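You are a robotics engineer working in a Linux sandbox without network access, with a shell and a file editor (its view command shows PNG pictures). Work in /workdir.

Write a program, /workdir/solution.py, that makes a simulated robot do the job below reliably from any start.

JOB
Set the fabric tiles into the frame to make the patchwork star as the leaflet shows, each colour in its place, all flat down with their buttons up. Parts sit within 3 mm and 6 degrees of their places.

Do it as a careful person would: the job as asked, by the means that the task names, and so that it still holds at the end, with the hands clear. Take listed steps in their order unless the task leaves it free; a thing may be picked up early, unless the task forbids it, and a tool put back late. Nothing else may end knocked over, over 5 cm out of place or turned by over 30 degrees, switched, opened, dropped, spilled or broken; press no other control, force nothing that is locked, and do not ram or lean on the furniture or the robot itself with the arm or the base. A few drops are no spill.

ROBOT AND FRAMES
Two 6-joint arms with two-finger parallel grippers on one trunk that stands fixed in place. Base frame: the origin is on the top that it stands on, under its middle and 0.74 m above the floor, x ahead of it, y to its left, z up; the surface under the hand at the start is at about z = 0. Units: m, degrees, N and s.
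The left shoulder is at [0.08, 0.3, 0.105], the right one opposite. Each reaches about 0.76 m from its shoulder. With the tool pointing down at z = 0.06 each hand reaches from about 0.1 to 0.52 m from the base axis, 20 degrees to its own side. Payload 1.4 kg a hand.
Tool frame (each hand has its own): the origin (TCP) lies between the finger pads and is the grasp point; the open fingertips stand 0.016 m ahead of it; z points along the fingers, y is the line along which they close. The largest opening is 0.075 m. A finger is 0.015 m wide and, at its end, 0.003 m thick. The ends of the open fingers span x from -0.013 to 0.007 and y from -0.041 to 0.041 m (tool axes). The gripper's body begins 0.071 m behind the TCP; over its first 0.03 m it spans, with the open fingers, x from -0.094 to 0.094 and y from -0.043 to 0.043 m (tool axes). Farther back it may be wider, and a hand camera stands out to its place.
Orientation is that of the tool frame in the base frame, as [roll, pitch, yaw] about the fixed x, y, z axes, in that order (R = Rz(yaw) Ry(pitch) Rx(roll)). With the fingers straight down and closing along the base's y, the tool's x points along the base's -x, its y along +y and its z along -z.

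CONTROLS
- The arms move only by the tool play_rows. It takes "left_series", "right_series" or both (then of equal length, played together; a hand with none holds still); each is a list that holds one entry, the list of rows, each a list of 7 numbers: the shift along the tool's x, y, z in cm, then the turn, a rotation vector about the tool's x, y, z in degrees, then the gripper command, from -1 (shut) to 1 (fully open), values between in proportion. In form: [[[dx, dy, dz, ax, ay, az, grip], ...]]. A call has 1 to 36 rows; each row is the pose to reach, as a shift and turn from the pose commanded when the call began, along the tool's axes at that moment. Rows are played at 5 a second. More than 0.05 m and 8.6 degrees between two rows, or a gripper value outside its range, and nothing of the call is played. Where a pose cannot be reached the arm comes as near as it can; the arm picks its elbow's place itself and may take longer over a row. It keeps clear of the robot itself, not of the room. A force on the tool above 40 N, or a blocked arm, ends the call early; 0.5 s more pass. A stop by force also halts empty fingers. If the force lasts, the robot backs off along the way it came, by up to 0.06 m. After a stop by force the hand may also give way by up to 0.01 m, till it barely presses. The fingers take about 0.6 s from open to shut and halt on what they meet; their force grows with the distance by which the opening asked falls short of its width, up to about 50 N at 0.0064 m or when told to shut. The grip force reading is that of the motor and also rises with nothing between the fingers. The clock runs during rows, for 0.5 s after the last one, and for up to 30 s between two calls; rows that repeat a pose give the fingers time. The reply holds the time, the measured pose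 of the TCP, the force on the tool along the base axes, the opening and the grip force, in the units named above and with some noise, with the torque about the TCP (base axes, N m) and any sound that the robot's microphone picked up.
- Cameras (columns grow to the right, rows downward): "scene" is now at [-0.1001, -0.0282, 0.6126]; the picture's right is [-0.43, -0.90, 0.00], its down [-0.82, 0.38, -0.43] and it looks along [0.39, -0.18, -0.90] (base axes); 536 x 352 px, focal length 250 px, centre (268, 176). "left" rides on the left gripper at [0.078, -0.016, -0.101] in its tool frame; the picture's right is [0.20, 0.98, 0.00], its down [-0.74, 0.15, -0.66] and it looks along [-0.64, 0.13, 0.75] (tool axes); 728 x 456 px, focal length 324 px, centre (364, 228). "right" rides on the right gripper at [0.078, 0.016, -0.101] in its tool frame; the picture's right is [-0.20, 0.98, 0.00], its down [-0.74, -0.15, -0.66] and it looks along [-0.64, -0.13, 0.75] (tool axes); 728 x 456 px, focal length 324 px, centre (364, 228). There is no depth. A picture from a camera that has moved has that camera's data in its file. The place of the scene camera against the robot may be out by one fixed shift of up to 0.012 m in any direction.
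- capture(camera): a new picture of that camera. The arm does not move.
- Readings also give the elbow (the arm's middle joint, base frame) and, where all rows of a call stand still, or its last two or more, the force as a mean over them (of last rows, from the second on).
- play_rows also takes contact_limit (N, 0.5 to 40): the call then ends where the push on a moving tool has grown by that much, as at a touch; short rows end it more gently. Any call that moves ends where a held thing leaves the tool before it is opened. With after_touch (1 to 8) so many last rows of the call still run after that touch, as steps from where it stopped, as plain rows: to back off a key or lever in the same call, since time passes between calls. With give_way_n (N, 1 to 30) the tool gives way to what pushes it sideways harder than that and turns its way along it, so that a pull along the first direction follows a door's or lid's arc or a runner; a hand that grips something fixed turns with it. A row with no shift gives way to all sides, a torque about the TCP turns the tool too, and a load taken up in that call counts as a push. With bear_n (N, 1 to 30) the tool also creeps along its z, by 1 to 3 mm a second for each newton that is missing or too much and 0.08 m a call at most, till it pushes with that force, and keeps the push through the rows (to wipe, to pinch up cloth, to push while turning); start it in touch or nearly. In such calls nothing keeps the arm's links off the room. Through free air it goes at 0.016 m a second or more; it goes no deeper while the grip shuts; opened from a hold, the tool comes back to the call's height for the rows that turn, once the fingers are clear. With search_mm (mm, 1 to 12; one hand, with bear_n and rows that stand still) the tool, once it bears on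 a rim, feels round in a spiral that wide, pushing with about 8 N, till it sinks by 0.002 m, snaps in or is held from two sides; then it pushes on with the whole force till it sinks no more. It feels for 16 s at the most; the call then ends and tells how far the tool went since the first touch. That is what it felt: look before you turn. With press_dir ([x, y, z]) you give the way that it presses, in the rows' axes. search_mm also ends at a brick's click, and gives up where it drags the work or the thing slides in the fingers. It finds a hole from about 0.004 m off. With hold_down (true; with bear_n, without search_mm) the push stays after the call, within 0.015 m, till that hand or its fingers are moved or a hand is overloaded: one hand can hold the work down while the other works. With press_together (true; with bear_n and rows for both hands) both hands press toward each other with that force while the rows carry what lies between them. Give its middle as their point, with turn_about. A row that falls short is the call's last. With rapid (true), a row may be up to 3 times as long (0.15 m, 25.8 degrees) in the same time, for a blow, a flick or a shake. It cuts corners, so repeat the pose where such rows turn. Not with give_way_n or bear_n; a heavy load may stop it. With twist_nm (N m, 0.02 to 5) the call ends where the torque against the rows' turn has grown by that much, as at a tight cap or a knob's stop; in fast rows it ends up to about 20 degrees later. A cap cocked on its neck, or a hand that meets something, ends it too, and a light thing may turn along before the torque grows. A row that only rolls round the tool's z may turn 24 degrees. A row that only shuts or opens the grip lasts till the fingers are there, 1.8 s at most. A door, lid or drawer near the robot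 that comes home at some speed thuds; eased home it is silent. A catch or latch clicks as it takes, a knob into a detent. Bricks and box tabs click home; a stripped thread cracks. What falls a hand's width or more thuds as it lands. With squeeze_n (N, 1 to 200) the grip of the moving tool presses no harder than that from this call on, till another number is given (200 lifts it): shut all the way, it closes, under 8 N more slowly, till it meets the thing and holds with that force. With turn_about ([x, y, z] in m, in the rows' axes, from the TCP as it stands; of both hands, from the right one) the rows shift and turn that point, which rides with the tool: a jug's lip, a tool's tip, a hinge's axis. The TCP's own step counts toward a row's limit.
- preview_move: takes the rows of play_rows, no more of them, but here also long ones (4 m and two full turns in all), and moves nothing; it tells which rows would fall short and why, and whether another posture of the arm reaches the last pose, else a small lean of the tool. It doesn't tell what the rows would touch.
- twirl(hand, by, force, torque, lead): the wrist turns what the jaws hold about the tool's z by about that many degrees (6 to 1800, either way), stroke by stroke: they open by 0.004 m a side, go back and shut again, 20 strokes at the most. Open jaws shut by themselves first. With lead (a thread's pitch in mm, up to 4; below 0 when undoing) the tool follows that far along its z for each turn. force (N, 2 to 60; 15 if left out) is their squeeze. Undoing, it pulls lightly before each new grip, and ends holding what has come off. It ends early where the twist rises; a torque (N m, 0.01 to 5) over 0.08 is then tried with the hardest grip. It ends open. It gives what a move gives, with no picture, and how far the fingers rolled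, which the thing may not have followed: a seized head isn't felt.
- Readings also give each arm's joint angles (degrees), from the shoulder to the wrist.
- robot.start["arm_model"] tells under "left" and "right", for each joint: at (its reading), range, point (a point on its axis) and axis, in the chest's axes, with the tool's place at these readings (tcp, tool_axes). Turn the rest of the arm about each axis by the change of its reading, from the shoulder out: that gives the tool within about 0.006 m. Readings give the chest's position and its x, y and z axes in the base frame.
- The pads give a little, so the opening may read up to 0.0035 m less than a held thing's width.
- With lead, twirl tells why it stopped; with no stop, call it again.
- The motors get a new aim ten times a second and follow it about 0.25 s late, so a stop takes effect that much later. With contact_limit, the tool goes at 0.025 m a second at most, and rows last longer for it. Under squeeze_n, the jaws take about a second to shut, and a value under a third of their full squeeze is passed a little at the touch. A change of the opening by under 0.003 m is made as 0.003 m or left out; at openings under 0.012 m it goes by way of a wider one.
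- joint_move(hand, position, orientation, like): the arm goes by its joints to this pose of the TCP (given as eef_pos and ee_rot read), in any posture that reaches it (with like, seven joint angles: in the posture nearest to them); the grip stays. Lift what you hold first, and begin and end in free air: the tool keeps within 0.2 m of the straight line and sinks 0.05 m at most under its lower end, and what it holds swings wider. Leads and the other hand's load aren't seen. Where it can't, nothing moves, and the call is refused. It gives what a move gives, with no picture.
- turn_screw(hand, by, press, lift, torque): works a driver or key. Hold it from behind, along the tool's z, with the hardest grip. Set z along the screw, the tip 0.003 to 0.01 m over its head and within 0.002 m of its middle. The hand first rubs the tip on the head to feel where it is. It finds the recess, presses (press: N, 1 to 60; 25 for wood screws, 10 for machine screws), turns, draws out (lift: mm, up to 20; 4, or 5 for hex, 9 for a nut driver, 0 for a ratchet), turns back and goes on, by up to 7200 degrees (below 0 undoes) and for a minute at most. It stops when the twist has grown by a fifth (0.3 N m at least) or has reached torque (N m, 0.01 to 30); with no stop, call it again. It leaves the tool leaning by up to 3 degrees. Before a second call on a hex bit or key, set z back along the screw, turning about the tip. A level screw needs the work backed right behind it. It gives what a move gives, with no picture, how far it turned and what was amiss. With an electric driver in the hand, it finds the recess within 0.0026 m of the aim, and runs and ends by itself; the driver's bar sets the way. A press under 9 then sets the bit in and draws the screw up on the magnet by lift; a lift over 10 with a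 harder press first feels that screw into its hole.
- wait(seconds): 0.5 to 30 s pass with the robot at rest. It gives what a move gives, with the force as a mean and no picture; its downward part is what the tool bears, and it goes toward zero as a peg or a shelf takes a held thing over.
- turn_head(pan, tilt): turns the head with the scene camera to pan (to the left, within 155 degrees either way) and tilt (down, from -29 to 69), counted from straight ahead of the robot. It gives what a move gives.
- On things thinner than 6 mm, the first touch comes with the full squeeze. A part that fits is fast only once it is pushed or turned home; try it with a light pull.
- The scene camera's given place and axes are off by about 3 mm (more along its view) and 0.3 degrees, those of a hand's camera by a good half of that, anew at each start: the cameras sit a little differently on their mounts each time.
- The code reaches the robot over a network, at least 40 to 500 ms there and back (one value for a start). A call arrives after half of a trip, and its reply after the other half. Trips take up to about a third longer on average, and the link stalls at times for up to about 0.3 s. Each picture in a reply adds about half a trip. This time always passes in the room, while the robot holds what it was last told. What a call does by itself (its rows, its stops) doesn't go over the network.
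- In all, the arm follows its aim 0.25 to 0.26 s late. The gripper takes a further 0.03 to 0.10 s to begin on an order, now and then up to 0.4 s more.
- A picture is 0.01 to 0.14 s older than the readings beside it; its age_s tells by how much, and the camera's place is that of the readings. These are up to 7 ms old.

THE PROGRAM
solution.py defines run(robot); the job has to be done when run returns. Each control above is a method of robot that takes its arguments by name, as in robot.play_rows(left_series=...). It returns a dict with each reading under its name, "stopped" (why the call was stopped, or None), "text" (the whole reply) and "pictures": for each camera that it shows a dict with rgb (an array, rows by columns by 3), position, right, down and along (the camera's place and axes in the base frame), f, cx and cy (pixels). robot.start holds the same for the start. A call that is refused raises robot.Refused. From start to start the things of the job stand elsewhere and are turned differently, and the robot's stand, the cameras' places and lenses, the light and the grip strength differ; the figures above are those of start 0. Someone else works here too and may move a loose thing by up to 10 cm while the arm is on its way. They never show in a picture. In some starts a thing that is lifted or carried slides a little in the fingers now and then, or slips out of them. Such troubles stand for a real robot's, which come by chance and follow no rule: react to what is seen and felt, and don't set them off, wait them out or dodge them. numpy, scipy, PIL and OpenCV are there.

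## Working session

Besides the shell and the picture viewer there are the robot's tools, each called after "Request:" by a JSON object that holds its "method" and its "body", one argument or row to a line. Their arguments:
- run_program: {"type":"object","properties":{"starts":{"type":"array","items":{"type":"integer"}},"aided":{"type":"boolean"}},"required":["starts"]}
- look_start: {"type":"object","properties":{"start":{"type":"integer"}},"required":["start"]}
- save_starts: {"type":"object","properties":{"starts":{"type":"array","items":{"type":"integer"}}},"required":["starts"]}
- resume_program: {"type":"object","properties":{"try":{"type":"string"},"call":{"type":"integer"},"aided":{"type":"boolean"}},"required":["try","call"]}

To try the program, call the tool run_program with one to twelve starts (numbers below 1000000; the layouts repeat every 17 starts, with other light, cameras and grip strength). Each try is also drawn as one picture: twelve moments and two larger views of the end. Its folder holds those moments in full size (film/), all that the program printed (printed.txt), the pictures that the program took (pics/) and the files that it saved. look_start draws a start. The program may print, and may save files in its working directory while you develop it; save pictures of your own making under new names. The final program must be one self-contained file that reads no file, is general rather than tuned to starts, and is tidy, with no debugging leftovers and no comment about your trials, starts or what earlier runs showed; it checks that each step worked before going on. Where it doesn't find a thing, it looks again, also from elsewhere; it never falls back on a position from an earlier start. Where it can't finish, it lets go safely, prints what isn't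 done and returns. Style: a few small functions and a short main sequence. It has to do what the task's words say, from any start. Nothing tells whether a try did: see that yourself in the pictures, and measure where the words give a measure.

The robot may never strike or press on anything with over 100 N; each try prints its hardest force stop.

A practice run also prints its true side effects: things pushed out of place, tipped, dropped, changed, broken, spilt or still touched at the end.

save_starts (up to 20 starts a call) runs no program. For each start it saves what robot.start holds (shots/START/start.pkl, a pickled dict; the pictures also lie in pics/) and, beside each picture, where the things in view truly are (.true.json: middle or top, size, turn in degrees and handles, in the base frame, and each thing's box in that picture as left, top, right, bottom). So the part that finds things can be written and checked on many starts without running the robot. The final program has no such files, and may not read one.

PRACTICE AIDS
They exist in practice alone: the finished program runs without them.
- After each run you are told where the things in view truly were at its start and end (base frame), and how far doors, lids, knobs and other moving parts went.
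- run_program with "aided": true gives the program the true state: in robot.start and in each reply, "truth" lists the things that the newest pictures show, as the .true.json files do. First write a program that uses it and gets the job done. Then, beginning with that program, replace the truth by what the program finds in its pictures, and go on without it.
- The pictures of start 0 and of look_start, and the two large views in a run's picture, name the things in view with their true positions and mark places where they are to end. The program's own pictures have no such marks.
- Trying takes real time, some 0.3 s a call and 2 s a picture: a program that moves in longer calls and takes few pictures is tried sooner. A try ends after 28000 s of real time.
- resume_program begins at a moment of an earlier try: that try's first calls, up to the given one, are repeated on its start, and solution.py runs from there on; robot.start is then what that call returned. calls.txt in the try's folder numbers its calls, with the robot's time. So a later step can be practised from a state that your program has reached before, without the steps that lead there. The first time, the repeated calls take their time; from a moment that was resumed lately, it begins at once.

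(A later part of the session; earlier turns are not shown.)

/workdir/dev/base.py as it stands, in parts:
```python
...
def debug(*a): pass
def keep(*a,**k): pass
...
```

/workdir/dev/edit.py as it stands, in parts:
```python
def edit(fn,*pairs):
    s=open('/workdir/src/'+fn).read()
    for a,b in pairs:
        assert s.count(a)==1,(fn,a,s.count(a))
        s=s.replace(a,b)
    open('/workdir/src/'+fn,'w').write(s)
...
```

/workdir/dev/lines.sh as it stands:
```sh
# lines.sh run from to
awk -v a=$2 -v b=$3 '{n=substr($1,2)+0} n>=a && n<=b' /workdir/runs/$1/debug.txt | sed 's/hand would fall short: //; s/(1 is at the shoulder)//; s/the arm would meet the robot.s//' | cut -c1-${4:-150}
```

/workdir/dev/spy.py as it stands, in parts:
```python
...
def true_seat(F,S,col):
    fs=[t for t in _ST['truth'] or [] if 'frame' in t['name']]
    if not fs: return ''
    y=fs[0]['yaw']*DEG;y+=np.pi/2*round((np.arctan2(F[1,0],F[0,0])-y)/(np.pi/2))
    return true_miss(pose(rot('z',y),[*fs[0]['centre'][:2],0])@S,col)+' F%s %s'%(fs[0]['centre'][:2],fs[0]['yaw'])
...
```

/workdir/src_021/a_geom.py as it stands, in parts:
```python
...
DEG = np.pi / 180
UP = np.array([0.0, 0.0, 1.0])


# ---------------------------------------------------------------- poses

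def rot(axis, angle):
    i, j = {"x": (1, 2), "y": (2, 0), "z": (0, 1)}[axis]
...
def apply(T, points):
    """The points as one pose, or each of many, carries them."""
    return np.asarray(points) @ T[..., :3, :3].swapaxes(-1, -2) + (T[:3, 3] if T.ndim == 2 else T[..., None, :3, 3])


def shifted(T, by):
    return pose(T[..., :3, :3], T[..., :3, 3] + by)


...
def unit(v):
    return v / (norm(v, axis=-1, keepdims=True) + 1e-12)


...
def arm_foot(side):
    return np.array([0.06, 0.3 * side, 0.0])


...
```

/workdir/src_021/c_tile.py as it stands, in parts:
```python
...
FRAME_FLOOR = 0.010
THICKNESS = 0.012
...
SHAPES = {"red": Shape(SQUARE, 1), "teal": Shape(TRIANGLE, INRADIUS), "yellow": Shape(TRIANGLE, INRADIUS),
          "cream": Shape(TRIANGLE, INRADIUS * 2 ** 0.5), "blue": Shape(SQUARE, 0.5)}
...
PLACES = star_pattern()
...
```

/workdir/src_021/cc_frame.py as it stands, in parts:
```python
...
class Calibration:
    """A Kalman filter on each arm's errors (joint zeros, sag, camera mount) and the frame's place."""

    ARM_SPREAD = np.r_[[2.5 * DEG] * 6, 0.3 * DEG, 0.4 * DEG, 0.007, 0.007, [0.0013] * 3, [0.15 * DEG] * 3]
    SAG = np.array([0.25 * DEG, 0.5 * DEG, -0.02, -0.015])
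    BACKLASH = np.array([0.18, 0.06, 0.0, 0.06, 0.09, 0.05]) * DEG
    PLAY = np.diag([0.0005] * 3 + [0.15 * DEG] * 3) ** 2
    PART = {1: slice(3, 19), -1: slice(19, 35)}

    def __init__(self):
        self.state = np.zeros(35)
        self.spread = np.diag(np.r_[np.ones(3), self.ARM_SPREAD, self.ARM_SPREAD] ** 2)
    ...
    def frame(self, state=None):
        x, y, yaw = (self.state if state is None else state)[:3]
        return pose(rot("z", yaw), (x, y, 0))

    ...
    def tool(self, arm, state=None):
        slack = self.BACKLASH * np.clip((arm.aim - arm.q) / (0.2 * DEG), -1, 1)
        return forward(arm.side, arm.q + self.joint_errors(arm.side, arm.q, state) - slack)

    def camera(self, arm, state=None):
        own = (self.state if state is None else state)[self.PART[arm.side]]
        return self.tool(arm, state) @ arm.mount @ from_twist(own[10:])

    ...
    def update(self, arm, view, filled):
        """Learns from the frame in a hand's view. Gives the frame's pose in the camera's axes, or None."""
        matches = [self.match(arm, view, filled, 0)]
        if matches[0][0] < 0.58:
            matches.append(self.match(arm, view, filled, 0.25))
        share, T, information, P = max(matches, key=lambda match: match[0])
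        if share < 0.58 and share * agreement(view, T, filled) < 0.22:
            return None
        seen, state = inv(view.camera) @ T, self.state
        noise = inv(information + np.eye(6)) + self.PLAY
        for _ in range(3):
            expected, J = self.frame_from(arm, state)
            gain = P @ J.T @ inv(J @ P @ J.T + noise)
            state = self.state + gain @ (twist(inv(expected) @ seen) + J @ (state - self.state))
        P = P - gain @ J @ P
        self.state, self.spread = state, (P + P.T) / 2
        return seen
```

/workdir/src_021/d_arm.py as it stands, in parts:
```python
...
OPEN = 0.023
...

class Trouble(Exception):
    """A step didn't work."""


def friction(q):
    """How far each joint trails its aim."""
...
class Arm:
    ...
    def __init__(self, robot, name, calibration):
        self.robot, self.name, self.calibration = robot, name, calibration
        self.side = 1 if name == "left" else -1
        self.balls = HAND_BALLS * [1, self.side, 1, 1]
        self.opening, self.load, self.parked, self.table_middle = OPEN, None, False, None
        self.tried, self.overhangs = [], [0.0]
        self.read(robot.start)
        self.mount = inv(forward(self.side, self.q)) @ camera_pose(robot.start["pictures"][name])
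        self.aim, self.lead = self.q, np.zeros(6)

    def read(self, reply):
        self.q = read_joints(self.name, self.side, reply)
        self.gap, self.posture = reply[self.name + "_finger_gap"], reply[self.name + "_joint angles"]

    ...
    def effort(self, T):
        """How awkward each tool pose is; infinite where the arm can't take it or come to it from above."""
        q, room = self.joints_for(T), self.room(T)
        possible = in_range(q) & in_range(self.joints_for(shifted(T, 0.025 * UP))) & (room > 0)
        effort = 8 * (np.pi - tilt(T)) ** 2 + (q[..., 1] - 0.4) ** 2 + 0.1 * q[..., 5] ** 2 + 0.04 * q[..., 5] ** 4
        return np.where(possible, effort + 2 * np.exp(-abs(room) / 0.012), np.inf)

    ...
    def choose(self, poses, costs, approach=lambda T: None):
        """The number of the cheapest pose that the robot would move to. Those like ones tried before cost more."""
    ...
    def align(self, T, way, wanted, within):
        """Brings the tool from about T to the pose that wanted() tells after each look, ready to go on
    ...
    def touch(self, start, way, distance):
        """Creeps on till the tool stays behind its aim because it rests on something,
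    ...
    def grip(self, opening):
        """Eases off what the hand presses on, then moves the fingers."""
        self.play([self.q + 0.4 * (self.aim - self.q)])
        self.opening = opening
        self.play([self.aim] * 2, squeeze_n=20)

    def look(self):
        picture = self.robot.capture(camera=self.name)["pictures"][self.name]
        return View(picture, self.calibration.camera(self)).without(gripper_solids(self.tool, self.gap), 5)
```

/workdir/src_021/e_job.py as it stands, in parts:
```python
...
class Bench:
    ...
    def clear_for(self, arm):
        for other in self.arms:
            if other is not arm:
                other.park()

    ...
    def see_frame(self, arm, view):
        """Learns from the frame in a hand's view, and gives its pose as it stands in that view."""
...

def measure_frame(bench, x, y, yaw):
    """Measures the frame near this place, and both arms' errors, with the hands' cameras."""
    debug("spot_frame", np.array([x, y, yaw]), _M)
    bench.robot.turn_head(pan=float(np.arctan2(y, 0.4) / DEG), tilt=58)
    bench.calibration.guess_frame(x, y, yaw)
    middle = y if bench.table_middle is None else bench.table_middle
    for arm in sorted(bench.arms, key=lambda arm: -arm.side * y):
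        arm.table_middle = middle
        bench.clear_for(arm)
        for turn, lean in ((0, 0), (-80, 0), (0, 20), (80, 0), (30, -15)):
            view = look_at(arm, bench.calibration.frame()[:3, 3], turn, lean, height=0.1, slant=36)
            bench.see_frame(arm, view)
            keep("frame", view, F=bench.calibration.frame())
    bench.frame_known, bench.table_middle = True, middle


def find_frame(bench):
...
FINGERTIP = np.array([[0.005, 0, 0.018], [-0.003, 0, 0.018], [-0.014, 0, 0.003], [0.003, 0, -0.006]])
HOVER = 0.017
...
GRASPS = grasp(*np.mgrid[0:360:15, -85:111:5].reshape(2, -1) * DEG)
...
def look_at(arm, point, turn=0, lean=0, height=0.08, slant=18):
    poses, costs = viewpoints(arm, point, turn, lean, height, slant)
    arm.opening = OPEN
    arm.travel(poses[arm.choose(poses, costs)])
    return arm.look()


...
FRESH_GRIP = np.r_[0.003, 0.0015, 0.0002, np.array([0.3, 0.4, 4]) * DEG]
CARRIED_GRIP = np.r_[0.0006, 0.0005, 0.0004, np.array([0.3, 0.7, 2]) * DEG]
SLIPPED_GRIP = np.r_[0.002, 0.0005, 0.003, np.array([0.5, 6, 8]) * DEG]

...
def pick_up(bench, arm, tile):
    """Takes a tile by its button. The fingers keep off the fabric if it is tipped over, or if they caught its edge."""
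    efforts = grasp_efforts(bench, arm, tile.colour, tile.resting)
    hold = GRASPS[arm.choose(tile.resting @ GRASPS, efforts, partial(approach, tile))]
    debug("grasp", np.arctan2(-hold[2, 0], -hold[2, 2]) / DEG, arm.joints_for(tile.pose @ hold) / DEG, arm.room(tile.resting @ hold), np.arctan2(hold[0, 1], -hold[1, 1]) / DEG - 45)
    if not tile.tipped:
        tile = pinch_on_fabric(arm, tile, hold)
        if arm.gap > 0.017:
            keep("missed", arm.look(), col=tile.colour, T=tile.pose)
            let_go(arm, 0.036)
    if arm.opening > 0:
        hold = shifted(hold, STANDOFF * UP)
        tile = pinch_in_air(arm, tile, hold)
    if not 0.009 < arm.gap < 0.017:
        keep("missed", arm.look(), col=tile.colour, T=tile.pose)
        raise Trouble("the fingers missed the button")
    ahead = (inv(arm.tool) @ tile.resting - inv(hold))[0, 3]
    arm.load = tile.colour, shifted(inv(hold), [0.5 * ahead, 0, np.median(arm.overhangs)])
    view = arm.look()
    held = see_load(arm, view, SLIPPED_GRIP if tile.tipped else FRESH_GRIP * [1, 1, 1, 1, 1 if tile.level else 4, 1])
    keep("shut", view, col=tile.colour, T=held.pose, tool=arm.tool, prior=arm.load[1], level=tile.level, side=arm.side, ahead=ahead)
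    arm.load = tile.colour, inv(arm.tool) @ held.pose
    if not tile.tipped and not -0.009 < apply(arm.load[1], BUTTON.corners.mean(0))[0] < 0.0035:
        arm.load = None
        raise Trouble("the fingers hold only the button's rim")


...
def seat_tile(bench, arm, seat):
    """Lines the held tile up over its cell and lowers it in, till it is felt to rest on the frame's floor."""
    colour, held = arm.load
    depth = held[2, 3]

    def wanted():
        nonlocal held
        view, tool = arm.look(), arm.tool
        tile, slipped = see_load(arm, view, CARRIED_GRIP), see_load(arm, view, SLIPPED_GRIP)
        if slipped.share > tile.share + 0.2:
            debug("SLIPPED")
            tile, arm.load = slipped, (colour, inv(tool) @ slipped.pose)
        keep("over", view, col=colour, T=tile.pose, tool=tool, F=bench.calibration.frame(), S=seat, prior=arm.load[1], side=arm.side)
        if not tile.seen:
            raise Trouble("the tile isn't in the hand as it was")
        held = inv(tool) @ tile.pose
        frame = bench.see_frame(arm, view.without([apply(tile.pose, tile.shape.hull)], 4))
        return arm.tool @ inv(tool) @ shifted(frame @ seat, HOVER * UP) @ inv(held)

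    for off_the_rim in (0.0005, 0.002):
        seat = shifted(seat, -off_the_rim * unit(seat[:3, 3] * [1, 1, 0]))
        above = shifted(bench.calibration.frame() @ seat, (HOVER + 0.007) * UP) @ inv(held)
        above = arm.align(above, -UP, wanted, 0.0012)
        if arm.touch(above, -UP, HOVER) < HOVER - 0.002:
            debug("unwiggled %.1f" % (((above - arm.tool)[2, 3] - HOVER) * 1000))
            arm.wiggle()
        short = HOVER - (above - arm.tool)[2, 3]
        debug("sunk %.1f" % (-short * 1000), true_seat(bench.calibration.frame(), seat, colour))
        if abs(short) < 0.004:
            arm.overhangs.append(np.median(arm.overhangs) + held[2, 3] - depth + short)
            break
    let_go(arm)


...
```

```bash
cd /workdir && cat > /tmp/e.py <<'EOF'
exec(open('/workdir/dev/edit.py').read())
edit('cc_frame.py',
("0.007, 0.007, [0.0013] * 3, [0.15 * DEG] * 3]","0.007, 0.007, 0.0011, 0.0011, 0.0018, [0.15 * DEG] * 3]"),
("""        self.state, self.spread = state, (P + P.T) / 2
        return seen
""",'''        self.state, self.spread = state, (P + P.T) / 2
        return seen

    def touched(self, arm, frame, fingertips):
        """Learns where the camera sits on the hand from fingertips that rest on the floor of the frame as seen."""
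        seen = inv(self.camera(arm)) @ frame

        def height(state):
            return apply(inv(self.camera(arm, state) @ seen) @ self.tool(arm, state), fingertips)[:, 2].min()

        slopes = np.array([height(self.state + 1e-6 * step) - height(self.state) for step in np.eye(35)]) / 1e-6
        gain = self.spread @ slopes / (slopes @ self.spread @ slopes + 0.0003 ** 2)
        miss = FRAME_FLOOR - height(self.state)
        debug("GAUGE %s %.2f" % (arm.name, miss * 1000), (gain * miss)[self.PART[arm.side]][10:13] * 1000)
        if abs(miss) > 0.005:
            raise Trouble("the fingertips don't rest on the frame's floor")
        self.state, self.spread = self.state + gain * miss, self.spread - np.outer(gain, slopes @ self.spread)
'''))
edit('d_arm.py',
('''class Trouble(Exception):
    """A step didn't work."""


''',''),
("        self.tried, self.overhangs = [], [0.0]\n","        self.tried, self.gauged = [], False\n"))
edit('a_geom.py',
('''UP = np.array([0.0, 0.0, 1.0])
''','''UP = np.array([0.0, 0.0, 1.0])


class Trouble(Exception):
    """A step didn't work."""
'''))
edit('e_job.py',
('''def measure_frame(bench, x, y, yaw):''','''def gauge_fingers(bench, arm):
    """Rests the fingertips in the empty middle cell, to learn how far from the camera a held tile hangs."""
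    poses = shifted(bench.calibration.frame() @ GRASPS, (FRAME_FLOOR - THICKNESS) * UP)
    poses = shifted(poses, 0.015 * unit((arm_foot(arm.side) - poses[0, :3, 3]) * [1, 1, 0]))
    above = shifted(poses[arm.choose(poses, arm.effort(poses), lambda T: -UP)], HOVER * UP)
    arm.touch(arm.align(above, -UP, lambda: above, 0.004), -UP, HOVER + 0.002)
    arm.grip(OPEN)
    view = arm.look()
    keep("gauge", view, F=bench.calibration.frame())
    bench.calibration.touched(arm, bench.see_frame(arm, view), FINGERTIP)
    arm.gauged = True


def measure_frame(bench, x, y, yaw):'''),
('''            keep("frame", view, F=bench.calibration.frame())
''','''            keep("frame", view, F=bench.calibration.frame())
        if not arm.gauged:
            gauge_fingers(bench, arm)
'''),
("[0.5 * ahead, 0, np.median(arm.overhangs)]","[0.5 * ahead, 0, 0]"),
("SLIPPED_GRIP = np.r_[0.002, 0.0005, 0.003,","SLIPPED_GRIP = np.r_[0.0012, 0.0005, 0.004,"),
("SLIPPED_GRIP if tile.tipped else FRESH_GRIP * [1, 1, 1, 1, 1 if tile.level else 4, 1])","FRESH_GRIP * [1, 1, 15 if tile.tipped else 1, 1, 1 if tile.level else 5, 1])"),
("""    depth = held[2, 3]
""",""),
("        if slipped.share > tile.share + 0.2:","        if slipped.share > tile.share + 0.2 or (inv(tool) @ tile.pose - arm.load[1])[0, 3] > 0.0014:"),
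("""        short = HOVER - (above - arm.tool)[2, 3]
        debug("sunk %.1f" % (-short * 1000), true_seat(bench.calibration.frame(), seat, colour))
        if abs(short) < 0.004:
            arm.overhangs.append(np.median(arm.overhangs) + held[2, 3] - depth + short)
            break
""","""        debug("sunk %.1f" % (((above - arm.tool)[2, 3] - HOVER) * 1000), true_seat(bench.calibration.frame(), seat, colour))
        if (above - arm.tool)[2, 3] > HOVER - 0.0035:
            break
"""))
edit('cc_frame.py',("    def touched(self, arm, frame, fingertips):","    def touched(self, arm, seen, fingertips):"),
("        seen = inv(self.camera(arm)) @ frame\n\n",""))
edit('e_job.py',("touched(arm, bench.see_frame(arm, view), FINGERTIP)","touched(arm, inv(view.camera) @ bench.see_frame(arm, view), FINGERTIP)"))
EOF
python3 /tmp/e.py && cat > dev/e20.py <<'EOF'
# experiment: every other tile is given a wrong depth; three check views; nothing is re-picked
_pick=pick_up;_N=[0]
def pick_up(bench,arm,tile):
    _pick(bench,arm,tile)
    if len(bench.filled)%2==1:
        eye=(inv(arm.tool)@bench.calibration.camera(arm))[:3,3];s=arm.load[1][:3,3]-eye
        arm.load=arm.load[0],shifted(arm.load[1],s/s[2]*.0052);debug('WRONG DEPTH')
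def check_place(bench,arm,colour,k):
    spot=apply(bench.calibration.frame()@PLACES[colour][k],SHAPES[colour].middle);t=arm.q[5]/DEG
    for turn in (t,t-70*np.sign(t),t-130*np.sign(t)):
        view=look_at(arm,spot,turn,lean=10);F=bench.see_frame(arm,view)
        keep('check',view,col=colour,T=F@PLACES[colour][k],F=F,S=PLACES[colour][k])
    debug('CHECK 1.00',true_seat(F,PLACES[colour][k],colour))
def inspect(bench):
    middle = bench.calibration.frame()[:3, 3]
    arm = min(bench.arms, key=lambda arm: norm(middle - arm_foot(arm.side)))
    bench.clear_for(arm)
    for turn in (-100,0,100):
        view = look_at(arm, middle, turn, lean=5, height=0.13, slant=27)
        keep("inspect", view, F=bench.see_frame(arm, view))
EOF
python3 dev/final.py; sh build.sh dev/e20.py
```

```text
1448 lines, longest 127
```

Request:
{"method": "run_program", "body": {
  "starts": [32,39,37],
  "aided": true
}}

```text
start 32: the program ran to its end; ended at 581 s after 398 calls; force stops 0; side effects: none; picture: runs/022_start32/film.png
truly, at the start (base frame, m): patchwork frame middle [0.322, -0.213, 0.009], turned -89.0 degrees; large square tile middle [0.445, 0.01, 0.02], turned -84.0 degrees; large triangle tile middle [0.531, 0.139, 0.018], turned -135.0 degrees; small triangle tile middle [0.309, 0.167, 0.02], turned -25.0 degrees; small triangle tile middle [0.129, 0.096, 0.012], turned 13.0 degrees; small square tile middle [0.323, -0.055, 0.02], turned -101.0 degrees; large triangle tile middle [0.385, 0.199, 0.02], turned -8.0 degrees; small triangle tile middle [0.147, -0.022, 0.012], turned 127.0 degrees; small triangle tile middle [0.035, 0.09, 0.012], turned -157.0 degrees; small square tile middle [0.236, 0.126, 0.02], turned 40.0 degrees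; large triangle tile middle [0.452, -0.389, 0.02], turned 75.0 degrees; small triangle tile middle [0.112, -0.52, 0.012], turned -77.0 degrees; small triangle tile middle [0.317, -0.597, 0.02], turned -90.0 degrees; small square tile middle [0.331, -0.518, 0.02], turned -142.0 degrees; large triangle tile middle [0.432, -0.543, 0.02], turned -127.0 degrees; small triangle tile middle [0.187, -0.484, 0.016], turned -164.0 degrees
truly, at the end (base frame, m): patchwork frame middle [0.322, -0.213, 0.009], turned -89.0 degrees; large square tile middle [0.445, 0.01, 0.02], turned -84.0 degrees; large triangle tile middle [0.531, 0.139, 0.018], turned -135.0 degrees; small triangle tile middle [0.309, 0.167, 0.02], turned -25.0 degrees; small triangle tile middle [0.129, 0.096, 0.012], turned 13.0 degrees; small square tile middle [0.323, -0.055, 0.02], turned -101.0 degrees; large triangle tile middle [0.385, 0.199, 0.02], turned -8.0 degrees; small triangle tile middle [0.147, -0.022, 0.012], turned 127.0 degrees; small triangle tile middle [0.035, 0.09, 0.012], turned -157.0 degrees; small square tile middle [0.236, 0.126, 0.02], turned 40.0 degrees; large triangle tile middle [0.452, -0.389, 0.02], turned 75.0 degrees; small triangle tile middle [0.112, -0.52, 0.012], turned -77.0 degrees; small triangle tile middle [0.317, -0.597, 0.02], turned -90.0 degrees; small square tile middle [0.331, -0.518, 0.02], turned -142.0 degrees; large triangle tile middle [0.432, -0.543, 0.02], turned -127.0 degrees; small triangle tile middle [0.187, -0.484, 0.016], turned -164.0 degrees
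Tiles not in place: 1 red, 4 teal, 4 yellow, 4 cream, 4 blue.

start 39: the program ran to its end; ended at 1332 s after 840 calls; force stops 0; side effects: none; picture: runs/022_start39/film.png
truly, at the start (base frame, m): patchwork frame middle [0.363, 0.001, 0.009], turned -3.0 degrees; large square tile middle [0.445, 0.21, 0.02], turned -84.0 degrees; large triangle tile middle [0.541, 0.318, 0.014], turned -32.0 degrees; small triangle tile middle [0.317, 0.394, 0.02], turned -83.0 degrees; small triangle tile middle [0.298, 0.279, 0.02], turned 108.0 degrees; small square tile middle [0.325, 0.185, 0.02], turned -88.0 degrees; large triangle tile middle [0.368, 0.319, 0.02], turned 167.0 degrees; small triangle tile middle [0.245, 0.361, 0.02], turned -47.0 degrees; small triangle tile middle [0.132, 0.109, 0.012], turned 123.0 degrees; small square tile middle [0.148, 0.29, 0.012], turned -41.0 degrees; large triangle tile middle [0.361, -0.208, 0.02], turned 159.0 degrees; small triangle tile middle [0.067, -0.149, 0.012], turned 81.0 degrees; small square tile middle [0.305, -0.445, 0.019], turned -165.0 degrees; large triangle tile middle [0.493, -0.388, 0.02], turned -179.0 degrees; small triangle tile middle [0.278, -0.31, 0.02], turned -116.0 degrees; small triangle tile middle [0.283, -0.154, 0.02], turned 47.0 degrees
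truly, at the end (base frame, m): patchwork frame middle [0.363, 0.001, 0.009], turned -3.0 degrees; large square tile middle [0.364, 0.002, 0.022], turned -93.0 degrees; large triangle tile middle [0.451, -0.002, 0.022], turned -47.0 degrees; small triangle tile middle [0.295, -0.021, 0.022], turned 88.0 degrees; small triangle tile middle [0.392, 0.066, 0.022], turned 87.0 degrees; small square tile middle [0.297, 0.074, 0.022], turned -93.0 degrees; large triangle tile middle [0.276, 0.006, 0.022], turned 133.0 degrees; small triangle tile middle [0.339, 0.068, 0.025], turned -1.0 degrees; small triangle tile middle [0.299, 0.029, 0.022], turned 177.0 degrees; small square tile middle [0.291, -0.063, 0.022], turned 87.0 degrees; large triangle tile middle [0.368, 0.089, 0.022], turned 42.0 degrees; small triangle tile middle [0.43, 0.023, 0.022], turned -93.0 degrees; small triangle tile middle [0.429, -0.028, 0.022], turned -3.0 degrees; small square tile middle [0.428, -0.07, 0.022], turned 178.0 degrees; large triangle tile middle [0.357, -0.084, 0.025], turned -137.0 degrees; small triangle tile middle [0.386, -0.065, 0.022], turned 177.0 degrees
The star is complete.

start 37: the program ran to its end; ended at 1259 s after 724 calls; force stops 0; side effects: none; picture: runs/022_start37/film.png
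truly, at the start (base frame, m): patchwork frame middle [0.323, 0.1, 0.009], turned 82.0 degrees; large square tile middle [0.445, 0.31, 0.02], turned -84.0 degrees; large triangle tile middle [0.515, 0.447, 0.022], turned 173.0 degrees; small triangle tile middle [0.091, 0.456, 0.012], turned -112.0 degrees; small triangle tile middle [0.298, 0.436, 0.02], turned 37.0 degrees; small square tile middle [0.321, 0.322, 0.02], turned -77.0 degrees; large triangle tile middle [0.427, 0.49, 0.02], turned -13.0 degrees; small triangle tile middle [0.158, 0.224, 0.012], turned 135.0 degrees; small triangle tile middle [0.258, 0.516, 0.02], turned 110.0 degrees; small square tile middle [0.216, 0.365, 0.02], turned -81.0 degrees; large triangle tile middle [0.429, -0.085, 0.02], turned -53.0 degrees; small triangle tile middle [0.317, -0.086, 0.02], turned -84.0 degrees; small triangle tile middle [0.317, -0.297, 0.02], turned -90.0 degrees; small square tile middle [0.348, -0.162, 0.02], turned 67.0 degrees; large triangle tile middle [0.474, -0.339, 0.022], turned 73.0 degrees; small triangle tile middle [0.184, -0.25, 0.015], turned 99.0 degrees
truly, at the end (base frame, m): patchwork frame middle [0.323, 0.1, 0.009], turned 82.0 degrees; large square tile middle [0.323, 0.101, 0.022], turned -98.0 degrees; large triangle tile middle [0.334, 0.188, 0.022], turned 37.0 degrees; small triangle tile middle [0.392, 0.117, 0.022], turned -98.0 degrees; small triangle tile middle [0.261, 0.135, 0.022], turned 171.0 degrees; small square tile middle [0.399, 0.158, 0.025], turned -97.0 degrees; large triangle tile middle [0.41, 0.088, 0.022], turned -52.0 degrees; small triangle tile middle [0.307, 0.17, 0.022], turned -8.0 degrees; small triangle tile middle [0.383, 0.067,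 0.027], turned -9.0 degrees; small square tile middle [0.265, 0.178, 0.022], turned 173.0 degrees; large triangle tile middle [0.237, 0.113, 0.022], turned 127.0 degrees; small triangle tile middle [0.338, 0.032, 0.022], turned 172.0 degrees; small triangle tile middle [0.288, 0.039, 0.022], turned -98.0 degrees; small square tile middle [0.245, 0.042, 0.022], turned 81.0 degrees; large triangle tile middle [0.311, 0.014, 0.022], turned -143.0 degrees; small triangle tile middle [0.254, 0.083, 0.022], turned 82.0 degrees
The star is complete.
```

```bash
cd /workdir; grep -h GAUGE runs/022_*/debug.txt; for s in 32 39 37; do grep -E "WRONG|sunk|CHECK|TROUBLE" runs/022_start$s/debug.txt | sed 's/F\[.*//; s/^\[[0-9 ]*\] //; s/vs true//; s/ yaw.*tilt 0//; s/WRONG DEPTH/W/; s/CHECK 1.00/C/' | tr -s ' ' | tr '\n' ' ' | sed 's/\(C \[[^]]*\]\/[0-9]*\)/\1\n/g' | cut -c1-110; done
```

```text
[29 42] GAUGE right 2.72 [-0.06 -1.52  1.97]
[29 46] GAUGE left 2.72 [-0.07 -1.62  1.92]
[53 86] GAUGE right 0.85 [-0.01 -0.55  0.55]
[29 42] GAUGE left -0.11 [ 0.    0.07 -0.08]
[53 77] GAUGE right 1.05 [-0.03 -0.62  0.74]
sunk 0.1 [ 0. -1. 0.]/0  C [-1. -1. 0.]/0
  W sunk -1.4 [ 3.6 0.9 -6. ]/1  C [ 1.3 0.5 -3. ]/11
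  sunk -0.6 [-0.7 -0.8 0. ]/0  C [-0.5 -1.3 0. ]/0
  W W sunk 4.5 [ 1.1 -0.4 0. ]/1  C [ 0.6 -0.6 0. ]/0
  sunk -0.6 [-0.1 0.4 0. ]/1  C [0.4 0.6 0. ]/0
  W sunk -0.2 [ 1. -1. -5.]/0  C [-0.5 0.3 0. ]/0
  sunk -0.5 [ 0. -1. 0.]/0  C [ 0.3 -1.6 0. ]/0
  W sunk 4.6 [-1. -0. -1.]/1  C [-1.5 -0.4 0. ]/0
  sunk -0.6 [-0.1 -0.8 0. ]/0  C [-0.5 1.4 0. ]/0
  W sunk -1.3 [ 1.7 -2.1 -6. ]/0  C [ 1.7 -2.6 -3. ]/7
  sunk -0.8 [-1.1 -0.7 0. ]/0  C [-0.6 -0.7 0. ]/0
  W sunk 3.0 [-0.9 -0.3 0. ]/0  C [-0.4 -1.3 0. ]/0
  sunk -0.9 [-0.4 0.1 0. ]/1  C [-0.4 -0.4 0. ]/0
  W sunk 1.6 [ 1. -0.9 0. ]/0  C [ 0.7 -0.5 0. ]/0
  sunk -0.3 [-0.1 0. 0. ]/0  C [-0.5 -1.3 0. ]/0
  W sunk 1.7 [-0. -1.1 -1. ]/2  C [ 0.3 -1.5 0. ]/0
  TROUBLE the frame isn't where it was sunk -0.7 [ 7.1 136. 0. ]/0  C [ 7.5 136.3 0. ]/0
  
sunk 0.6 [0. 0. 0.]/0  C [ 0. -1. 0.]/0
  W sunk 0.7 [ 1.5 -0.6 -4. ]/1  C [ 1.6 -1. 0. ]/0
  sunk -1.3 [0.5 0.6 0. ]/0  C [0. 0.4 0. ]/0
  W sunk 4.7 [-0.4 -2.5 0. ]/0  C [-0.6 -1. 0. ]/0
  sunk -0.4 [-0.5 -0.6 0. ]/0  C [-0. -0.4 0. ]/0
  W sunk 0.2 [ 1.4 -1.3 -4. ]/1  C [ 0.1 -0.7 0. ]/0
  sunk -1.2 [-0.2 0.4 0. ]/1  C [-23. 30. 0.]/0
  W sunk -0.5 [-1.7 -3.6 -6. ]/0  C [ 1.8 -2.1 -5. ]/14
  sunk -1.0 [ 0.6 -0.2 0. ]/1  C [0.2 0.1 0. ]/0
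  W sunk -1.1 [-0.1 -0.4 0. ]/1  C [-0.2 -0.9 0. ]/0
  sunk -0.3 [-0.4 -0.9 0. ]/1  C [-0.9 -0.8 0. ]/0
  W W sunk -3.8 [ 0.6 -5.6 -8. ]/0  sunk 4.3 [-0.1 -3.6 0. ]/0  C [ 1.2 -1.1 0. ]/0
  sunk -0.0 [-0.6 0.1 0. ]/0  C [-0.1 0. 0. ]/0
  W sunk -3.8 [ 2.5 -0.6 -6. ]/1  sunk -4.3 [ 0.9 -0.8 -6. ]/0  C [ 1.9 0.7 -3. ]/9
  sunk -0.3 [-0.5 0.6 0. ]/0  C [ 0.1 -0.7 0. ]/0
  W sunk -1.5 [ -17.6 -135.5 -3. ]/9  C [ -17.3 -135.9 -3. ]/9
  sunk -0.7 [-0.4 -0.5 0. ]/0  C [-0.7 -0.1 0. ]/0
  
```

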